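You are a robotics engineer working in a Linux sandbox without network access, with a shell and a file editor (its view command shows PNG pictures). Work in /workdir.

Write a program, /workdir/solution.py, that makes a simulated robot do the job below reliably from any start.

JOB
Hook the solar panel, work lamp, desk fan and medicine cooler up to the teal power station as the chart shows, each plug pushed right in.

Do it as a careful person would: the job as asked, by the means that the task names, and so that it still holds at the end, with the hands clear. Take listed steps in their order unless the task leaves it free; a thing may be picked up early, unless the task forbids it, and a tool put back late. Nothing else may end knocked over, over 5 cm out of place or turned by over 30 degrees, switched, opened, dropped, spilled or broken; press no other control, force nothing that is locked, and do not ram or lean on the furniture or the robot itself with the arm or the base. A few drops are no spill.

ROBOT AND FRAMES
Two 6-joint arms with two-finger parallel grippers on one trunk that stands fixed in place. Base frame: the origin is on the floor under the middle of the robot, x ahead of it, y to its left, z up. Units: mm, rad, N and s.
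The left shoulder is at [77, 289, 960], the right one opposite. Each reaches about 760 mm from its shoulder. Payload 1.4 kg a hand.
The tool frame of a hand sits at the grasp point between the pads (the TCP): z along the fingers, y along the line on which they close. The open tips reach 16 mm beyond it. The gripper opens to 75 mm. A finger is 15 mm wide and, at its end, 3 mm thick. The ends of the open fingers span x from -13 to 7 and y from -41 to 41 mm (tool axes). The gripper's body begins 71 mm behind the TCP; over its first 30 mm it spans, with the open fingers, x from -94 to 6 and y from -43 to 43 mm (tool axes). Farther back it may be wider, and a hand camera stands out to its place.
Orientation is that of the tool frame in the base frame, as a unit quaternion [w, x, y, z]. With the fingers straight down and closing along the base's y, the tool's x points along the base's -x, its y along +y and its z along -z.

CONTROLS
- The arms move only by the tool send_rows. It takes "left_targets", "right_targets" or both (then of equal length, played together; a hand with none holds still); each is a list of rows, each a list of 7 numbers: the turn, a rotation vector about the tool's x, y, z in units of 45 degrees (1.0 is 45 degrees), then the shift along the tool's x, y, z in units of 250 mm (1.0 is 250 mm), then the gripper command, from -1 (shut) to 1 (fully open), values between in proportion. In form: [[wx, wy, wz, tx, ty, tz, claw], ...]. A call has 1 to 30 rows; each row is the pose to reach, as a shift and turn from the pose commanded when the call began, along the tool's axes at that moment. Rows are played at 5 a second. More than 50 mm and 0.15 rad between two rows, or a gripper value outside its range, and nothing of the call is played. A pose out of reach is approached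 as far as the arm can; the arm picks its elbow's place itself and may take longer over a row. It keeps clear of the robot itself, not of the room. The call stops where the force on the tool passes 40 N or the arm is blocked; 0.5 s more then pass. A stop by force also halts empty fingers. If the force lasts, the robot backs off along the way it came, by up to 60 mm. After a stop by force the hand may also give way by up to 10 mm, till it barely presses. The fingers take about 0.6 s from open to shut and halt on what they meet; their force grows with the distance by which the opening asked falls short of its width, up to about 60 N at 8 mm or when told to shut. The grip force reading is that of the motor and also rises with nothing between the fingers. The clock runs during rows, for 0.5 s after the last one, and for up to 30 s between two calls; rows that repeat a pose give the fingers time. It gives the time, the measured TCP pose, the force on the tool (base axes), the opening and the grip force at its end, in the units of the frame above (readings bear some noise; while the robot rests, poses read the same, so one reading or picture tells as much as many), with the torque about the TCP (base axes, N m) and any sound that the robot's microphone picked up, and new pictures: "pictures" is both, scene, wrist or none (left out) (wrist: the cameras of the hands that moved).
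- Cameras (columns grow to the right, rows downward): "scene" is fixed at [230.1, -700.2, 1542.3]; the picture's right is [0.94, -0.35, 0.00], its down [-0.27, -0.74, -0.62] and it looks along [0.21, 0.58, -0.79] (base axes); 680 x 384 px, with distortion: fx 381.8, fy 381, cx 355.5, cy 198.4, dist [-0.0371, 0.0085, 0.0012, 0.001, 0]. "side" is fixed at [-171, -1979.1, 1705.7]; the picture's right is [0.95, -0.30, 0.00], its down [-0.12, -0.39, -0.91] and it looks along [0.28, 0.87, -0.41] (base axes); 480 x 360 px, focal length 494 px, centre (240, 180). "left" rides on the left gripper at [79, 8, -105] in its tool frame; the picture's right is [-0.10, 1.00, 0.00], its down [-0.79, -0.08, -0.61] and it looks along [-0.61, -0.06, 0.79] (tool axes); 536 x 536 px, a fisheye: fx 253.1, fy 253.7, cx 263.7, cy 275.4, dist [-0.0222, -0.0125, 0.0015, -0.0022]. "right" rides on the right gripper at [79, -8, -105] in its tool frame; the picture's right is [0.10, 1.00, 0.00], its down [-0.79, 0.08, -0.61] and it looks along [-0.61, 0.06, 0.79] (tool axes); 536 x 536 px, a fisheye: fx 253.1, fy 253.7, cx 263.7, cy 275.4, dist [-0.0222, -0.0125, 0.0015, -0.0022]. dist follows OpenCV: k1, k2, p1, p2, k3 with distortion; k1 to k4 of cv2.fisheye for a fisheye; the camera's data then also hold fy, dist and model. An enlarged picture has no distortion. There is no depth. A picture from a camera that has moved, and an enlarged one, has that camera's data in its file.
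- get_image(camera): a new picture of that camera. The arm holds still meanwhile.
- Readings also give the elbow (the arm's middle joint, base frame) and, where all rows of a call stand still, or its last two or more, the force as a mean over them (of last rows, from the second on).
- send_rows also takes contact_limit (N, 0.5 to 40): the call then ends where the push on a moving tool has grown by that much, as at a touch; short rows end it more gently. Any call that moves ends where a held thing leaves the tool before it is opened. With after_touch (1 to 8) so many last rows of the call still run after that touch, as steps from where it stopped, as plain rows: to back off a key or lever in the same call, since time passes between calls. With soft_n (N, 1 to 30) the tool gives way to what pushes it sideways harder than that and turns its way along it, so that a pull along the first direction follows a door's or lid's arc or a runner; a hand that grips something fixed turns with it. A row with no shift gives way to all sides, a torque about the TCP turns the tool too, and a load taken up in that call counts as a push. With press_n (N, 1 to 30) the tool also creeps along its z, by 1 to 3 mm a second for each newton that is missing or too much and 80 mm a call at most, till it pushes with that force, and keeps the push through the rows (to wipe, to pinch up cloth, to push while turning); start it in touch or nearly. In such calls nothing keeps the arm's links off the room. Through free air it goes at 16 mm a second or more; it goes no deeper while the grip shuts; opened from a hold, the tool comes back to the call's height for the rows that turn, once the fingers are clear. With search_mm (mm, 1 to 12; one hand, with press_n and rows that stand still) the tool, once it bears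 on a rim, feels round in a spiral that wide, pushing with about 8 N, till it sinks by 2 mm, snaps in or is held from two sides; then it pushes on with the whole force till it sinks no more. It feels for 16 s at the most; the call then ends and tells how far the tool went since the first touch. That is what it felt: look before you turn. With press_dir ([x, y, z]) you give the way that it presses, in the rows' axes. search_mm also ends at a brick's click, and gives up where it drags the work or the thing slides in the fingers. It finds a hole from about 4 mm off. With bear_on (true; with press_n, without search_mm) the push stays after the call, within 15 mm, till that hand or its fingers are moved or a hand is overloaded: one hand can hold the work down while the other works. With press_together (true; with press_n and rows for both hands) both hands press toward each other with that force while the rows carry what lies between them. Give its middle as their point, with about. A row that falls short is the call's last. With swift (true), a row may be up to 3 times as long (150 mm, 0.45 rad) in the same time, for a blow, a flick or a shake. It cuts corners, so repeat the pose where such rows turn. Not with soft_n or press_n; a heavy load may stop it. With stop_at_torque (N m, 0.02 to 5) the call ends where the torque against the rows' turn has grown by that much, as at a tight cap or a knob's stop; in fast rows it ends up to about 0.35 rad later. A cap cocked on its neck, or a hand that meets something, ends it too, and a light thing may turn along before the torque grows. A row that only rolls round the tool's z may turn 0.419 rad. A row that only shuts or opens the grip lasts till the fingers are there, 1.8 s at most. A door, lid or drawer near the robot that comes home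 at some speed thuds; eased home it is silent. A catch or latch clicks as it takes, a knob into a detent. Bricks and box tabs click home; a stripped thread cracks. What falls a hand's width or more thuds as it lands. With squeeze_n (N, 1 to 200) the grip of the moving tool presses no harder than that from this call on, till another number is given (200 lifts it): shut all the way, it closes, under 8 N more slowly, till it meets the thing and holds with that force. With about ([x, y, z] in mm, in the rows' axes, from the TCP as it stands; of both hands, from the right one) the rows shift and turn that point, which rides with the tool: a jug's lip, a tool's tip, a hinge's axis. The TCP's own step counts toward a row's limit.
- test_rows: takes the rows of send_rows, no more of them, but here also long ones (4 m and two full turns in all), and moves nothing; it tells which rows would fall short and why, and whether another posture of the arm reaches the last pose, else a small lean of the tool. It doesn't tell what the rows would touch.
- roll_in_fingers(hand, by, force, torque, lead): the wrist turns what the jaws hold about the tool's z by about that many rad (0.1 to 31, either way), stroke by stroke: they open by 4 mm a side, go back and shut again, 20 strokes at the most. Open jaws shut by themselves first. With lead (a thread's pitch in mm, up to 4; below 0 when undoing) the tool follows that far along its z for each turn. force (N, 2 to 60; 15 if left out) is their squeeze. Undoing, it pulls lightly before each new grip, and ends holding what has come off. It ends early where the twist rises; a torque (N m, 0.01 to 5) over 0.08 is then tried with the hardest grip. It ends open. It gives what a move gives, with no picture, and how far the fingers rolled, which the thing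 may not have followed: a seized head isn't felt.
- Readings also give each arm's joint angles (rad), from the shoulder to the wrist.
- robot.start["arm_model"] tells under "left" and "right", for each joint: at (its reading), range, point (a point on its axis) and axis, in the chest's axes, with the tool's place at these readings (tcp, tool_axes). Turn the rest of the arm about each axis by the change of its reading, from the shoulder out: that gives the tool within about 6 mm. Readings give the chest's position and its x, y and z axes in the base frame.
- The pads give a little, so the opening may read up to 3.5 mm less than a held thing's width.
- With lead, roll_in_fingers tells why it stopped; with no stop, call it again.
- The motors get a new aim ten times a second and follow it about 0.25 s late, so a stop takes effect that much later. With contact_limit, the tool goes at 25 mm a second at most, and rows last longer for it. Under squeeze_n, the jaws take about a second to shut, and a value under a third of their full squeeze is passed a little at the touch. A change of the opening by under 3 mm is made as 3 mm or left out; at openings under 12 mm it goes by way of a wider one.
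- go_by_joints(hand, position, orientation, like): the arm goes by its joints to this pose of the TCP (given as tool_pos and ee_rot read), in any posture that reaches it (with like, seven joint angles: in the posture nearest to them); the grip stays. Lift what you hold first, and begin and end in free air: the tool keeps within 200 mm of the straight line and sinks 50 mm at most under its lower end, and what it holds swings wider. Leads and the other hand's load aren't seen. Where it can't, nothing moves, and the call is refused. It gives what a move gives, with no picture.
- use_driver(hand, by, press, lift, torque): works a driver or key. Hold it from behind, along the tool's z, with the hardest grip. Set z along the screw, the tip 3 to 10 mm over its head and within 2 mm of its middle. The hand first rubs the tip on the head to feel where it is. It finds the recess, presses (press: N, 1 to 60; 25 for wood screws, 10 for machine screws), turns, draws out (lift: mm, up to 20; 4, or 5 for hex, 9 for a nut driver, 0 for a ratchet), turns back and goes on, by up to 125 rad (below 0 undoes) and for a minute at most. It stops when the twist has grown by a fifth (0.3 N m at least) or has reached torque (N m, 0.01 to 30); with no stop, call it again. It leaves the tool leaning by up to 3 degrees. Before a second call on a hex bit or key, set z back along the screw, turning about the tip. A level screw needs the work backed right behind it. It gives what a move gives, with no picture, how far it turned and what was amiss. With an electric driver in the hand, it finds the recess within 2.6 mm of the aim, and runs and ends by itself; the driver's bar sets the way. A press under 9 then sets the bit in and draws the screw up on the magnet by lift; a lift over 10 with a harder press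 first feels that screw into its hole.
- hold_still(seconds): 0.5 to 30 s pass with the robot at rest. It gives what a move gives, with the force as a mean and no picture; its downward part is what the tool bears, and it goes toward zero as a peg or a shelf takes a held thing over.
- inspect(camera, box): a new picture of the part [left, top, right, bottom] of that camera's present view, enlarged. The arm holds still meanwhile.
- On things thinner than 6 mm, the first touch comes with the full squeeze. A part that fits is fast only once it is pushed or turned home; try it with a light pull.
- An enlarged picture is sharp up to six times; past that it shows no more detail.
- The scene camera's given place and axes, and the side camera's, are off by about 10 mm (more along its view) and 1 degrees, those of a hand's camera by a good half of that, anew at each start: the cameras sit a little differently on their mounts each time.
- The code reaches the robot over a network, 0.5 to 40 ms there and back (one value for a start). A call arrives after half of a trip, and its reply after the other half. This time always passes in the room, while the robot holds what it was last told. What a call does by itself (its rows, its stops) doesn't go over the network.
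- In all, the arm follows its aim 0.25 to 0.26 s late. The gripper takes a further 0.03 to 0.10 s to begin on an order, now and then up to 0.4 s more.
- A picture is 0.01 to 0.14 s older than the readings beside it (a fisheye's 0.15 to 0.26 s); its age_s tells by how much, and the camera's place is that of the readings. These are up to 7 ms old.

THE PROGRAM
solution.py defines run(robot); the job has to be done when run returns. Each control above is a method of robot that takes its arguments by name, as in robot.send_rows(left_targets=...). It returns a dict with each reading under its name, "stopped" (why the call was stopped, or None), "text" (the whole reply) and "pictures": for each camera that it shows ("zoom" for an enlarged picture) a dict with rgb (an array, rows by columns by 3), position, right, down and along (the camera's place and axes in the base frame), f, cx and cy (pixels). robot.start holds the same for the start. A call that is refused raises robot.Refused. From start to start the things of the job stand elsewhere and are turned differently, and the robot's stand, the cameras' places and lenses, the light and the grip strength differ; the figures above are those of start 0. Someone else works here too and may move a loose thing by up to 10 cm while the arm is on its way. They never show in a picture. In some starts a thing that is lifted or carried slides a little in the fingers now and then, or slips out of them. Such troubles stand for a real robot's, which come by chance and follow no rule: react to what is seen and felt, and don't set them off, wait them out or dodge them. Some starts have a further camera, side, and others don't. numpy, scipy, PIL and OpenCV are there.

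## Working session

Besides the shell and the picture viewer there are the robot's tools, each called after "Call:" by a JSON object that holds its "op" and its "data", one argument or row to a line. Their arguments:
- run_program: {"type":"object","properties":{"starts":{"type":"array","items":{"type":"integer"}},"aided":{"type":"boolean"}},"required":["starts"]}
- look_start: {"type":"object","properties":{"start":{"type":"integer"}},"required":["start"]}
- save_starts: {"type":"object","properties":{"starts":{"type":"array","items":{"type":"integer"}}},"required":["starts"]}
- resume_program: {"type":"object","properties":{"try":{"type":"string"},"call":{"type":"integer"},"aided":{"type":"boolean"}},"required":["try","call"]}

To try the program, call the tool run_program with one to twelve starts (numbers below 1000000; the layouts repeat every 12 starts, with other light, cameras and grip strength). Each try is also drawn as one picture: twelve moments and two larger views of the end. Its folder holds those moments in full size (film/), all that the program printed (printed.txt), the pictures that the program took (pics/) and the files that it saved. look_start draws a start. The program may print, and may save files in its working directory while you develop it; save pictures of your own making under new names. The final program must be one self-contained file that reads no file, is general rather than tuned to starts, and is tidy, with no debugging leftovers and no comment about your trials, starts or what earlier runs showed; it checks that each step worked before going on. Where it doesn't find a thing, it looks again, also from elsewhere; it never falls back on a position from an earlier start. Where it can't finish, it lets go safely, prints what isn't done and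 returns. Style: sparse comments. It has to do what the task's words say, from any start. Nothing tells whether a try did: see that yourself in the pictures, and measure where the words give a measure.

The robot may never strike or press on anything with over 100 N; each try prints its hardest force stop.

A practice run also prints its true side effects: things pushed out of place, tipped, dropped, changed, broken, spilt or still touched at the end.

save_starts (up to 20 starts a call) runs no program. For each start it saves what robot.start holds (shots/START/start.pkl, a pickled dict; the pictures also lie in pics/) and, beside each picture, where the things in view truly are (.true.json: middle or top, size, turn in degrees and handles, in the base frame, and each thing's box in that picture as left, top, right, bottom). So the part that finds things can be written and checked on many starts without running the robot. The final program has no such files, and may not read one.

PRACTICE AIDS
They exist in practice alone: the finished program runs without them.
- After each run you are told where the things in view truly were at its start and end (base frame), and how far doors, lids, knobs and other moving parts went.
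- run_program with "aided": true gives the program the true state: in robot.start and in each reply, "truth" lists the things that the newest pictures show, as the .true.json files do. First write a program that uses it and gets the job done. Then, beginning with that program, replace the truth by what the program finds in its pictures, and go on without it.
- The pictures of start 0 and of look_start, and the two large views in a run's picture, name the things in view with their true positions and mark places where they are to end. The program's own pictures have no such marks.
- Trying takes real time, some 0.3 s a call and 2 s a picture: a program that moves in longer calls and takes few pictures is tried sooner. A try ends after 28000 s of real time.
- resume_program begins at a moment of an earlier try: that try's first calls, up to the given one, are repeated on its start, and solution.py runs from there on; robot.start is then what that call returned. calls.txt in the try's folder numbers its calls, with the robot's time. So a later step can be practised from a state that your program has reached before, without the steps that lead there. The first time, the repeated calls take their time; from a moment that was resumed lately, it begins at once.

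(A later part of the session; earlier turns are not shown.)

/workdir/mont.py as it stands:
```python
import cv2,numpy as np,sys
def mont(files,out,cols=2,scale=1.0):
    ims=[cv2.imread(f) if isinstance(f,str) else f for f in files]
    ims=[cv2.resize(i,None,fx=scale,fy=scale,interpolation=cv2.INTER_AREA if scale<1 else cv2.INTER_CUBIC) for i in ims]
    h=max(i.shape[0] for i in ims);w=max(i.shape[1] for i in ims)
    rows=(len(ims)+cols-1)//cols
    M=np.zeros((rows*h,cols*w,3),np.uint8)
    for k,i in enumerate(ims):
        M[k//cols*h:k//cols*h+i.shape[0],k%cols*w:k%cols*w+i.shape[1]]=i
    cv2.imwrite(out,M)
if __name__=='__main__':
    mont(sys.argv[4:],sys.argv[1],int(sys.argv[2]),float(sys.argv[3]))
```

View /workdir/v/a.png

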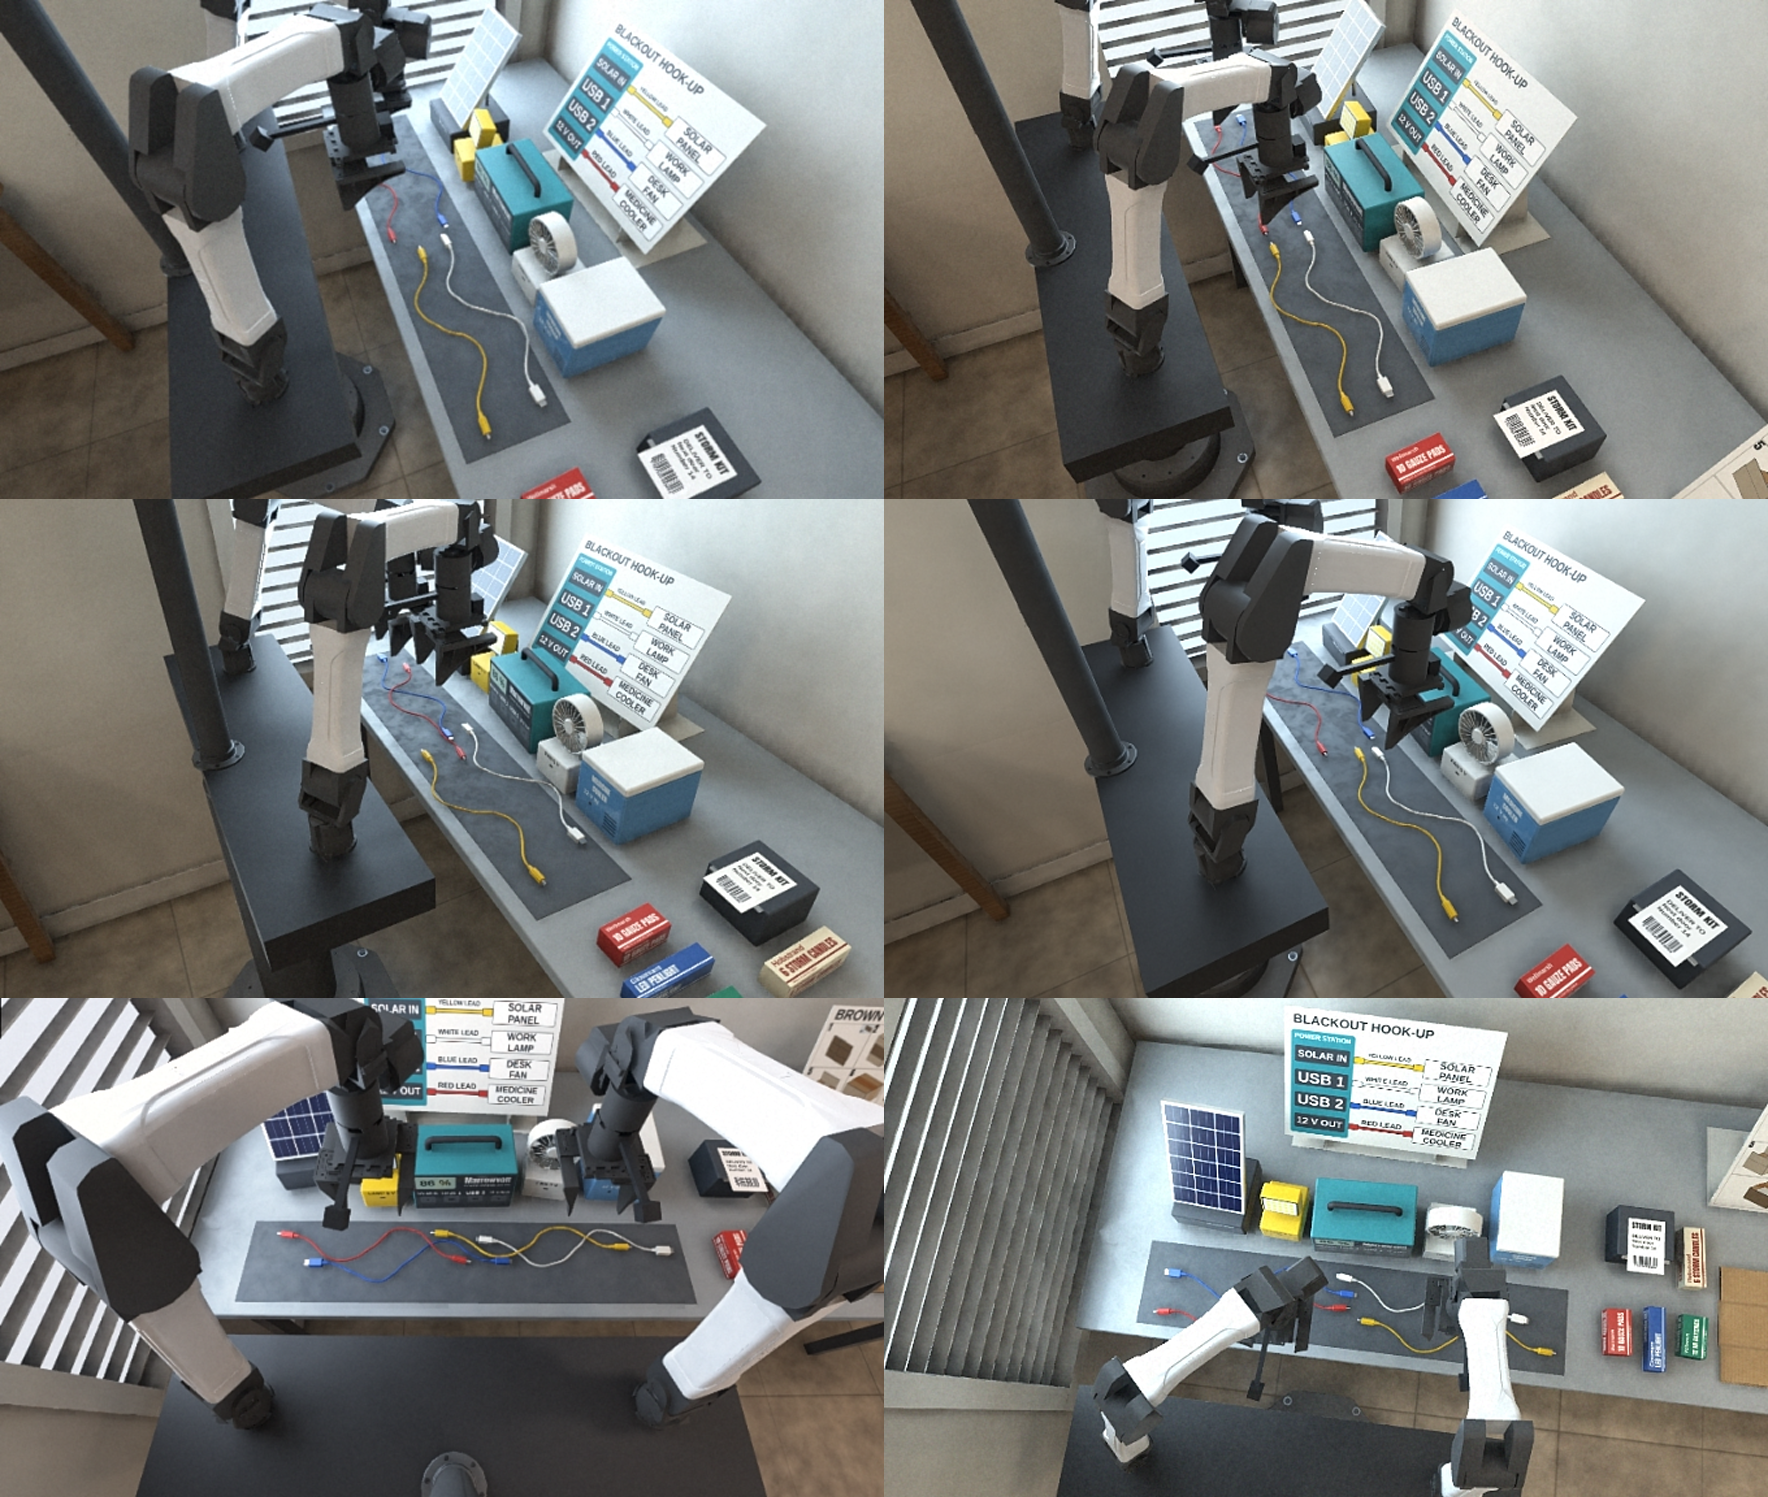

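View /workdir/v/b.png

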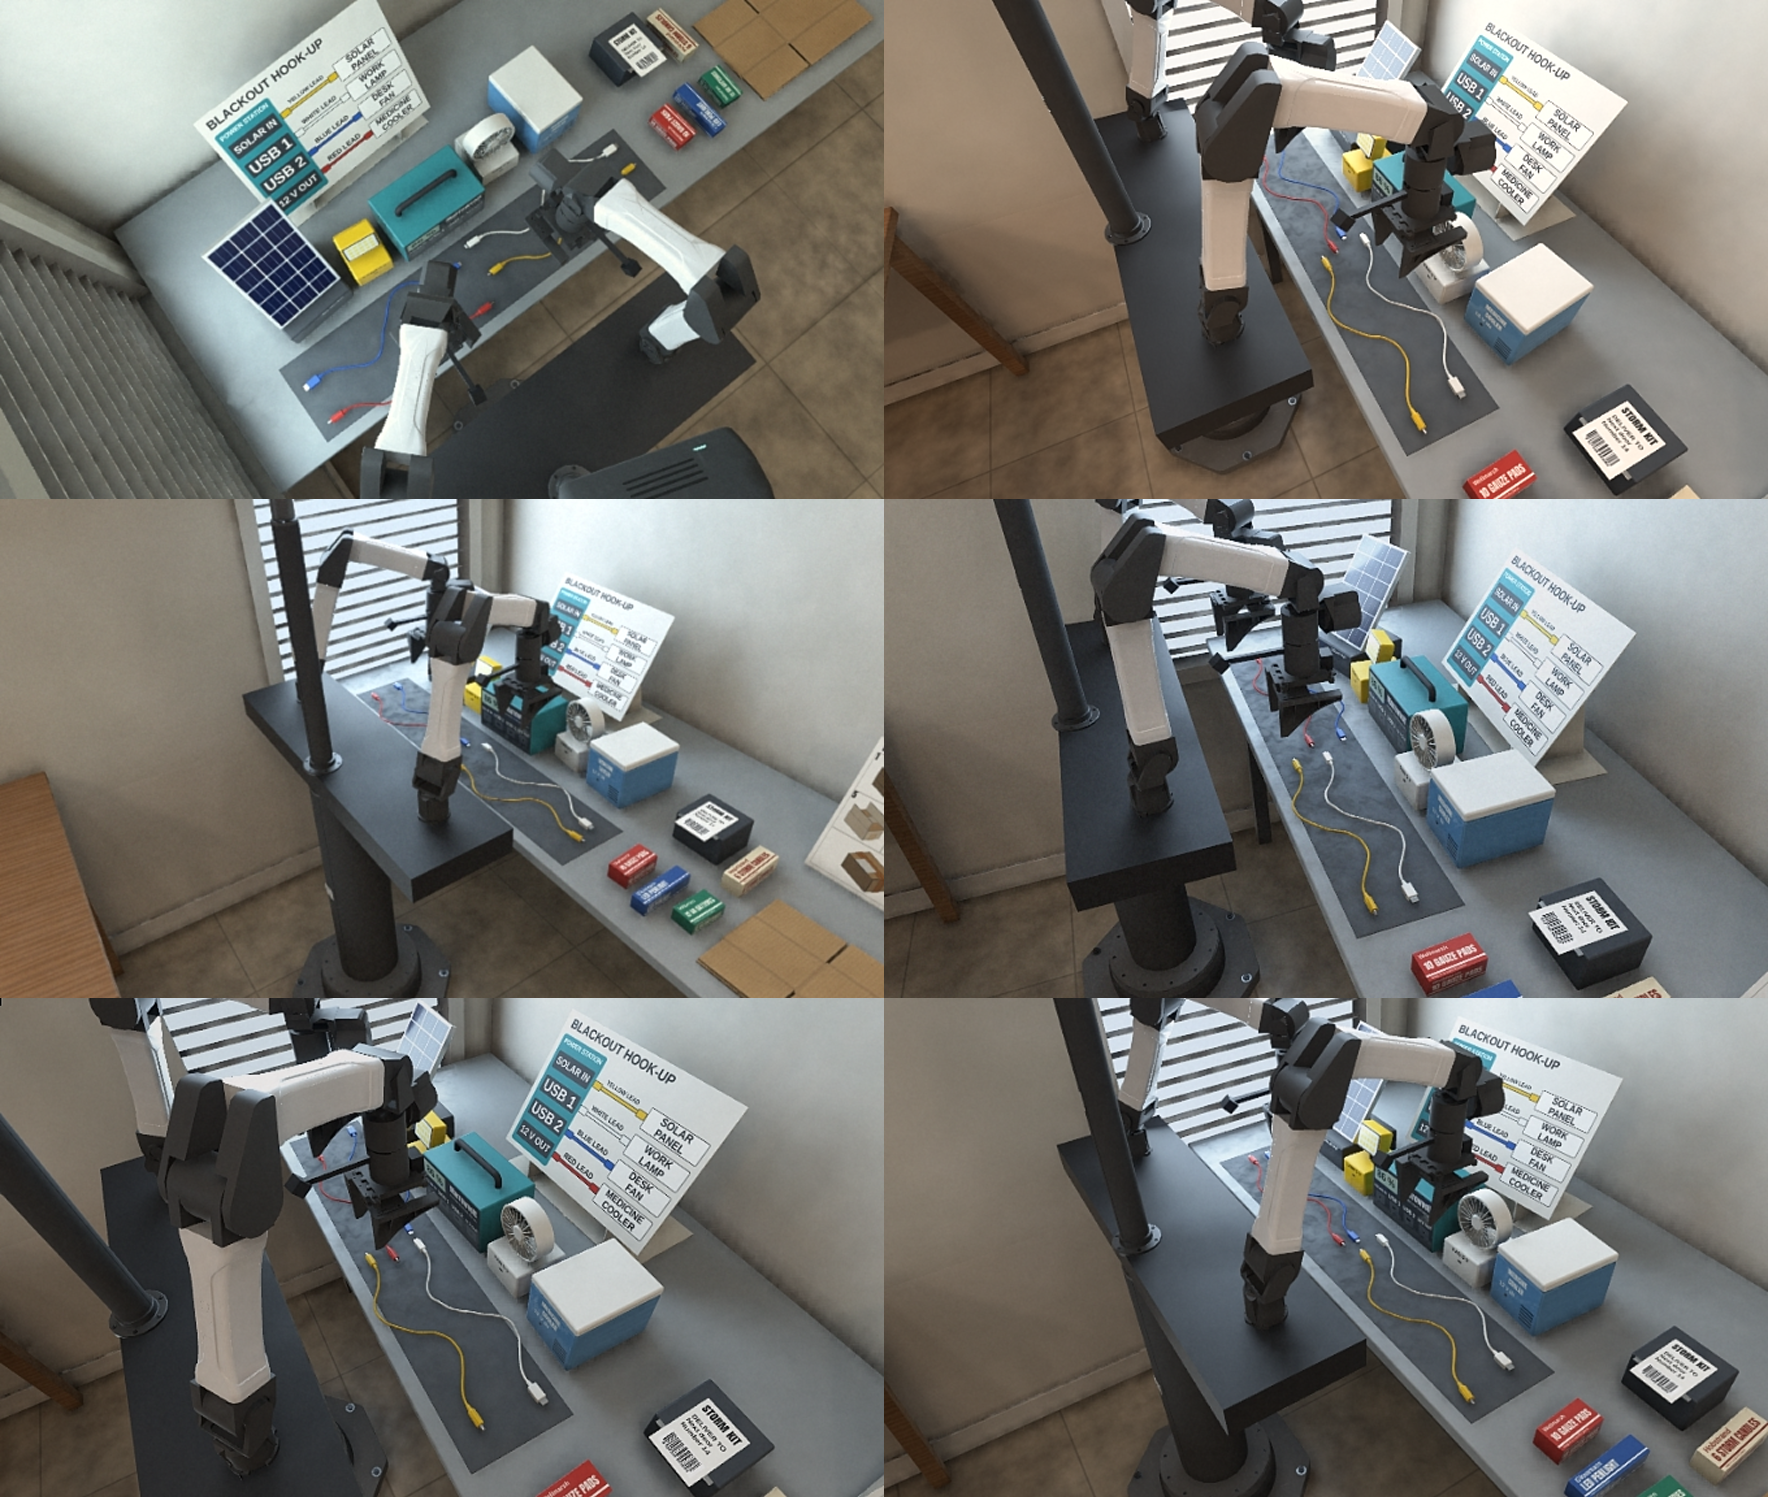

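```bash
cd /workdir; cat > base0.py <<'E'
import numpy as np, cv2, pickle, time
from scipy.spatial.transform import Rotation as Rot

def quat_R(q): return Rot.from_quat([q[1],q[2],q[3],q[0]]).as_matrix()
DOWN=np.diag([-1.,1,-1])
def tool_R(yaw,tilt,roll=0):
    return Rot.from_euler('ZXY',[yaw,roll,-tilt],degrees=True).as_matrix()@DOWN

class Arm:
    def __init__(s,robot,side):
        s.r=robot;s.side=side;s.last=robot.start
        s.p,s.R=s.read();s.claw=1.0
    def read(s,rep=None):
        rep=rep or s.last
        return np.array(rep[s.side+'_tool_pos'],float),quat_R(rep[s.side+'_ee_rot'])
    def move(s,p=None,R=None,claw=None,step=40,astep=0.12,hold=0,**kw):
        p=s.p if p is None else np.array(p,float);R=s.R if R is None else R
        claw=s.claw if claw is None else claw
        d=s.R.T@(p-s.p);w=Rot.from_matrix(s.R.T@R).as_rotvec()
        n=int(max(1,np.ceil(np.linalg.norm(d)/step),np.ceil(np.linalg.norm(w)/astep)))
        rows=[list(w*(i+1)/n/(np.pi/4))+list(d*(i+1)/n/250)+[claw] for i in range(n)]
        rows+=[rows[-1]]*hold
        rows=[[float(x) for x in r] for r in rows]
        s.last=s.r.send_rows(**{s.side+'_targets':rows},**kw)
        s.p,s.R,s.claw=p,R,claw
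        q,Q=s.read()
        print(s.side,'cmd',np.round(p,1),'err',np.round(q-p,1),np.round(np.degrees(Rot.from_matrix(Q@R.T).as_rotvec()),2),'F',s.last[s.side+'_ft_force'],s.last['stopped'],'t',s.last['time_s'])
        return s.last
E
cat base0.py > solution.py; cat >> solution.py <<'E'
def run(robot):
    L=Arm(robot,'left');R=Arm(robot,'right')
    print(robot.start.keys()); print([a for a in dir(robot) if not a.startswith('_')])
    t0=time.time()
    L.move([330,300,950],tool_R(0,0))
    r=R.move([470,-28,800],tool_R(0,35),pictures='both')
    print(r['text']); print({k:v for k,v in r.items() if k not in('text','pictures')})
    z=robot.inspect(camera='right',box=[150,180,380,370]); print(z['text'],{k:(v if k!='rgb' else v.shape) for k,v in z['pictures']['zoom'].items()}, z.keys())
    z=robot.inspect(camera='right',box=[220,230,310,320]); print({k:(v if k!='rgb' else v.shape) for k,v in z['pictures']['zoom'].items()})
    z=robot.inspect(camera='right',box=[240,250,290,300]); print({k:(v if k!='rgb' else v.shape) for k,v in z['pictures']['zoom'].items()})
    for y in(-214,-353):
        R.move([460,y,800],tool_R(0,35),pictures='wrist')
        robot.inspect(camera='right',box=[190,200,340,350])
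    R.move([400,-400,850],tool_R(0,35))
    R.move([500,-423,790],tool_R(0,35)) if 0 else 0
    for y in(302,151):
        L.move([460,y,800],tool_R(0,35),pictures='wrist')
        robot.inspect(camera='left',box=[190,200,340,350])
    L.move([400,300,850],tool_R(0,20))
    L.move([418,380,775],tool_R(90,10),pictures='both')
    robot.inspect(camera='left',box=[200,170,340,310])
    L.move([331,380,775],tool_R(90,10),pictures='wrist')
    robot.inspect(camera='left',box=[200,170,340,310])
    L.move([330,250,900],tool_R(0,10))
    R.move([400,-200,850],tool_R(0,35))
    R.move([400,-60,790],tool_R(80,15),pictures='both')
    robot.inspect(camera='right',box=[130,150,370,330])
    R.move([380,-60,900],tool_R(0,0))
    L.move([380,110,900],tool_R(-90,50),pictures='both')
    robot.inspect(camera='left',box=[100,100,430,430])
    robot.inspect(camera='scene',box=[200,0,450,200])
    robot.inspect(camera='side',box=[150,80,300,200])
    print('real',time.time()-t0)
E
```

```text
(no output)
```

Call:
{"op": "run_program", "data": {
  "starts": [0],
  "aided": true
}}

```text
start 0: the program ran to its end; ended at 31 s after 28 calls; force stops 0; side effects: none; picture: runs/002_start0/film.png
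truly, at the start (base frame, mm): yellow lead middle [366.0, -251.0, 744.0]; yellow round plug middle [376.0, -63.0, 748.0], turned -3.0 degrees; yellow round plug middle [356.0, -440.0, 748.0], turned 177.0 degrees; white lead middle [448.0, -234.0, 744.0]; white slim plug middle [435.0, -47.0, 747.0], turned 4.0 degrees; white wide plug middle [460.0, -423.0, 747.0], turned -176.0 degrees; blue lead middle [433.0, 201.0, 744.0]; blue wide plug middle [418.0, 389.0, 747.0], turned 5.0 degrees; blue slim plug middle [448.0, 14.0, 747.0], turned -176.0 degrees; red lead middle [332.0, 199.0, 744.0]; red round plug middle [331.0, 388.0, 748.0], turned 0.0 degrees; red round plug middle [332.0, 10.0, 748.0], turned -180.0 degrees; work lamp middle [596.0, 151.0, 814.0], turned -98.0 degrees; teal power station middle [611.0, -28.0, 819.0], turned -91.0 degrees; solar panel middle [631.0, 302.0, 883.0], turned -90.0 degrees; desk fan middle [586.0, -214.0, 827.0], turned -89.0 degrees
truly, at the end (base frame, mm): yellow lead middle [366.0, -251.0, 744.0]; yellow round plug middle [376.0, -63.0, 748.0], turned -3.0 degrees; yellow round plug middle [356.0, -440.0, 748.0], turned 177.0 degrees; white lead middle [448.0, -234.0, 744.0]; white slim plug middle [435.0, -47.0, 747.0], turned 4.0 degrees; white wide plug middle [460.0, -423.0, 747.0], turned -176.0 degrees; blue lead middle [427.0, 201.0, 744.0]; blue wide plug middle [378.0, 392.0, 747.0], turned 18.0 degrees; blue slim plug middle [448.0, 14.0, 747.0], turned -176.0 degrees; red lead middle [332.0, 199.0, 744.0]; red round plug middle [331.0, 388.0, 748.0], turned 0.0 degrees; red round plug middle [332.0, 10.0, 748.0], turned -180.0 degrees; work lamp middle [596.0, 151.0, 814.0], turned -98.0 degrees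; teal power station middle [611.0, -28.0, 819.0], turned -91.0 degrees; desk fan middle [586.0, -214.0, 827.0], turned -89.0 degrees; solar panel middle [631.0, 302.0, 883.0], turned -90.0 degrees
 {'name': 'desk fan', 'centre': [586.0, -214.0, 827.0], 'size': [110.0, 110.0, 174.0], 'yaw': -89.0, 'tilt': 0, 'foot_top_z': [740.0, 914.0]}, {'name': 'solar panel', 'centre': [631.0, 302.0, 883.0], 'size': [160.0, 172.0, 285.0], 'yaw': -90.0, 'tilt': 0, 'foot_top_z': [740.0, 1025.0]}]}
2.03 times; it has an f, cx and cy of its own {'position': array([340.3, -36.8, 844.8]), 'right': array([-0.0867,  0.995 , -0.0488]), 'down': array([0.3064, 0.0734, 0.9491]), 'along': array([ 0.948 ,  0.0673, -0.3112]), 'f': 513.4, 'cx': 264.3, 'cy': 268.8, 'age_s': 0.205, 'rgb': (536, 536, 3)} dict_keys(['stopped', 'text', '2.03 times; it has an f, cx and cy of its own', 'truth', 'pictures'])
{'position': array([340.7, -36.8, 844.8]), 'right': array([-0.0864,  0.9951, -0.0483]), 'down': array([0.3065, 0.0727, 0.9491]), 'along': array([ 0.948 ,  0.0672, -0.3113]), 'f': 1472.8, 'cx': 259.9, 'cy': 270.2, 'age_s': 0.215, 'rgb': (536, 536, 3)}
{'position': array([340.7, -36.8, 844.7]), 'right': array([-0.0864,  0.9951, -0.0481]), 'down': array([0.3062, 0.0725, 0.9492]), 'along': array([ 0.9481,  0.0673, -0.311 ]), 'f': 1999.5, 'cx': 257.6, 'cy': 271.1, 'age_s': 0.225, 'rgb': (536, 536, 3)}
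right cmd [ 460. -214.  800.] err [-0.3  0.1 -5.2] [-0.4   0.56 -0.25] F [1.3, 0.7, -1.0] None t 5.3
right cmd [ 460. -353.  800.] err [-4.   1.5 -4.8] [-0.15  0.45 -0.29] F [-0.5, 0.4, -0.2] None t 6.7
right cmd [ 400. -400.  850.] err [ 3.3 -1.3 -1.7] [-0.37 -0.28 -0.36] F [2.1, 0.3, -1.3] None t 7.8
left cmd [460. 302. 800.] err [ 4.4 -0.9  6.8] [-0.21 -0.75  0.29] F [-0.6, 0.3, 1.3] None t 9.5
left cmd [460. 151. 800.] err [-0.4  2.2  2.4] [-0.37 -0.28 -0.36] F [-3.1, 1.2, 0.0] None t 10.9
left cmd [400. 300. 850.] err [-4.7  0.7 -6.2] [0.05 0.77 0.36] F [-2.3, -1.0, -1.4] None t 12.5
left cmd [418. 380. 775.] err [-0.3 -1.3  2.5] [-0.1  -0.42 -0.77] F [-2.9, -1.8, 0.5] None t 15.8
left cmd [331. 380. 775.] err [ 1.6 -0.9 -2.1] [-0.34  0.26 -0.22] F [1.7, -0.1, -0.7] None t 17.0
left cmd [330. 250. 900.] err [-2.8  3.1 -5.3] [0.39 1.05 0.84] F [0.1, 0.6, -1.3] None t 20.3
right cmd [ 400. -200.  850.] err [-0.4 -0.8  0.4] [ 0.37 -0.38  0.36] F [-1.1, -1.8, -0.7] None t 21.8
right cmd [400. -60. 790.] err [ 1.4 -2.3  3.3] [ 0.31 -0.43 -0.62] F [-3.5, -1.4, 0.2] None t 24.7
right cmd [380. -60. 900.] err [-3.6  0.8 -1.7] [0.11 0.34 0.46] F [-1.2, 0.3, 0.2] None t 27.7
left cmd [380. 110. 900.] err [ 0.2  2.6 -0.2] [ 0.53 -0.42  0.64] F [-2.2, -0.6, -0.3] None t 31.2
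real 30.79643940925598
```

```bash
cd /workdir; ls runs/002_start0 runs/002_start0/pics; cut -c1-700 runs/002_start0/printed.txt | head -34; head -5 runs/002_start0/calls.txt | cut -c1-300
```

```text
runs/002_start0:
calls.txt
film
film.png
pics
printed.txt
solution.py

runs/002_start0/pics:
000_left.json
000_left.png
000_right.json
000_right.png
000_scene.json
000_scene.png
000_side.json
000_side.png
002_right.json
002_right.png
002_scene.json
002_scene.png
003_zoom.json
003_zoom.png
004_zoom.json
004_zoom.png
005_zoom.json
005_zoom.png
006_right.json
006_right.png
007_zoom.json
007_zoom.png
008_right.json
008_right.png
009_zoom.json
009_zoom.png
011_left.json
011_left.png
013_zoom.json
013_zoom.png
014_left.json
014_left.png
015_zoom.json
015_zoom.png
017_left.json
017_left.png
017_scene.json
017_scene.png
018_zoom.json
018_zoom.png
019_left.json
019_left.png
020_zoom.json
020_zoom.png
024_right.json
024_right.png
024_scene.json
024_scene.png
025_zoom.json
025_zoom.png
027_left.json
027_left.png
027_scene.json
027_scene.png
028_zoom.json
028_zoom.png
029_zoom.json
029_zoom.png
030_zoom.json
030_zoom.png
dict_keys(['stopped', 'text', 'time_s', 'left_tool_pos', 'left_ee_rot', 'left_ft_force', 'left_torque', 'left_finger_gap', 'left_grip_force', 'left_joint angles', 'left_elbow', 'right_tool_pos', 'right_ee_rot', 'right_ft_force', 'right_torque', 'right_finger_gap', 'right_grip_force', 'right_joint angles', 'right_elbow', 'chest position', 'chest axes', 'truth', 'pictures', 'arm_model'])
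['Refused', 'start']
left cmd [330. 300. 950.] err [ 0.5 -0.5 -0.1] [-0.11  0.   -0.11] F [-0.8, -0.3, -1.0] None t 1.6
right cmd [470. -28. 800.] err [-5.5  0.7  2.8] [0.33 0.92 0.47] F [0.0, 0.0, 0.3] None t 3.8
time_s: 3.8
left_tool_pos: [330.5, 300.3, 950.1]
left_ee_rot: [0.0, -0.001, 1.0, -0.001]
left_ft_force: [1.1, -0.6, 0.5]
left_torque: [-0.01, 0.0, -0.02]
left_finger_gap: 75.0
left_grip_force: 0.1
left_joint angles: [-0.002, 0.168, 0.0, 1.763, 1.211, 1.569, 0.0]
left_elbow: [124.2, 299.9, 1220.2]
right_tool_pos: [464.5, -27.3, 802.8]
right_ee_rot: [0.293, -0.003, 0.956, 0.004]
right_ft_force: [0.0, 0.0, 0.3]
right_torque: [-0.02, 0.04, 0.03]
right_finger_gap: 75.0
right_grip_force: 0.0
right_joint angles: [0.663, 0.703, 0.0, 1.656, 0.286, 1.916, 0.569]
right_elbow: [210.0, -182.9, 1161.1]
right joints allow a turn about the tool's z of: [1.396, -2.618]
chest position: [-0.0, -0.1, 959.8]
chest axes: [[1.0, 0.0, 0.0], [0.0, 1.0, 0.0], [0.0, 0.0, 1.0]]
{'stopped': None, 'time_s': 3.8, 'left_tool_pos': [330.5, 300.3, 950.1], 'left_ee_rot': [0.0, -0.001, 1.0, -0.001], 'left_ft_force': [1.1, -0.6, 0.5], 'left_torque': [-0.01, 0.0, -0.02], 'left_finger_gap': 75.0, 'left_grip_force': 0.1, 'left_joint angles': [-0.002, 0.168, 0.0, 1.763, 1.211, 1.569, 0.0], 'left_elbow': [124.2, 299.9, 1220.2], 'right_tool_pos': [464.5, -27.3, 802.8], 'right_ee_rot': [0.293, -0.003, 0.956, 0.004], 'right_ft_force': [0.0, 0.0, 0.3], 'right_torque': [-0.02, 0.04, 0.03], 'right_finger_gap': 75.0, 'right_grip_force': 0.0, 'right_joint angles': [0.663, 0.703, 0.0, 1.656, 0.286, 1.916, 0.569], 'right_elbow': [210.0, -182.9, 1161.1], "right joints allow a turn about th
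2.03 times; it has an f, cx and cy of its own {'position': array([340.3, -36.8, 844.8]), 'right': array([-0.0867,  0.995 , -0.0488]), 'down': array([0.3064, 0.0734, 0.9491]), 'along': array([ 0.948 ,  0.0673, -0.3112]), 'f': 513.4, 'cx': 264.3, 'cy': 268.8, 'age_s': 0.205, 'rgb': (536, 536, 3)} dict_keys(['stopped', 'text', '2.03 times; it has an f, cx and cy of its own', 'truth', 'pictures'])
{'position': array([340.7, -36.8, 844.8]), 'right': array([-0.0864,  0.9951, -0.0483]), 'down': array([0.3065, 0.0727, 0.9491]), 'along': array([ 0.948 ,  0.0672, -0.3113]), 'f': 1472.8, 'cx': 259.9, 'cy': 270.2, 'age_s': 0.215, 'rgb': (536, 536, 3)}
{'position': array([340.7, -36.8, 844.7]), 'right': array([-0.0864,  0.9951, -0.0481]), 'down': array([0.3062, 0.0725, 0.9492]), 'along': array([ 0.9481,  0.0673, -0.311 ]), 'f': 1999.5, 'cx': 257.6, 'cy': 271.1, 'age_s': 0.225, 'rgb': (536, 536, 3)}
right cmd [ 460. -214.  800.] err [-0.3  0.1 -5.2] [-0.4   0.56 -0.25] F [1.3, 0.7, -1.0] None t 5.3
right cmd [ 460. -353.  800.] err [-4.   1.5 -4.8] [-0.15  0.45 -0.29] F [-0.5, 0.4, -0.2] None t 6.7
right cmd [ 400. -400.  850.] err [ 3.3 -1.3 -1.7] [-0.37 -0.28 -0.36] F [2.1, 0.3, -1.3] None t 7.8
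left cmd [460. 302. 800.] err [ 4.4 -0.9  6.8] [-0.21 -0.75  0.29] F [-0.6, 0.3, 1.3] None t 9.5
left cmd [460. 151. 800.] err [-0.4  2.2  2.4] [-0.37 -0.28 -0.36] F [-3.1, 1.2, 0.0] None t 10.9
left cmd [400. 300. 850.] err [-4.7  0.7 -6.2] [0.05 0.77 0.36] F [-2.3, -1.0, -1.4] None t 12.5
1 1.6 s send_rows
2 3.8 s send_rows
3 3.8 s inspect
4 3.8 s inspect
5 3.8 s inspect
```

```bash
cd /workdir; P=runs/002_start0/pics; python3 mont.py v/a.png 3 1 $P/002_right.png $P/003_zoom.png $P/004_zoom.png $P/006_right.png $P/007_zoom.png $P/008_right.png $P/009_zoom.png $P/011_left.png $P/013_zoom.png;  python3 mont.py v/b.png 3 1 $P/014_left.png $P/015_zoom.png $P/017_left.png $P/018_zoom.png $P/020_zoom.png $P/025_zoom.png $P/028_zoom.png $P/029_zoom.png $P/030_zoom.png
```

```text
(no output)
```

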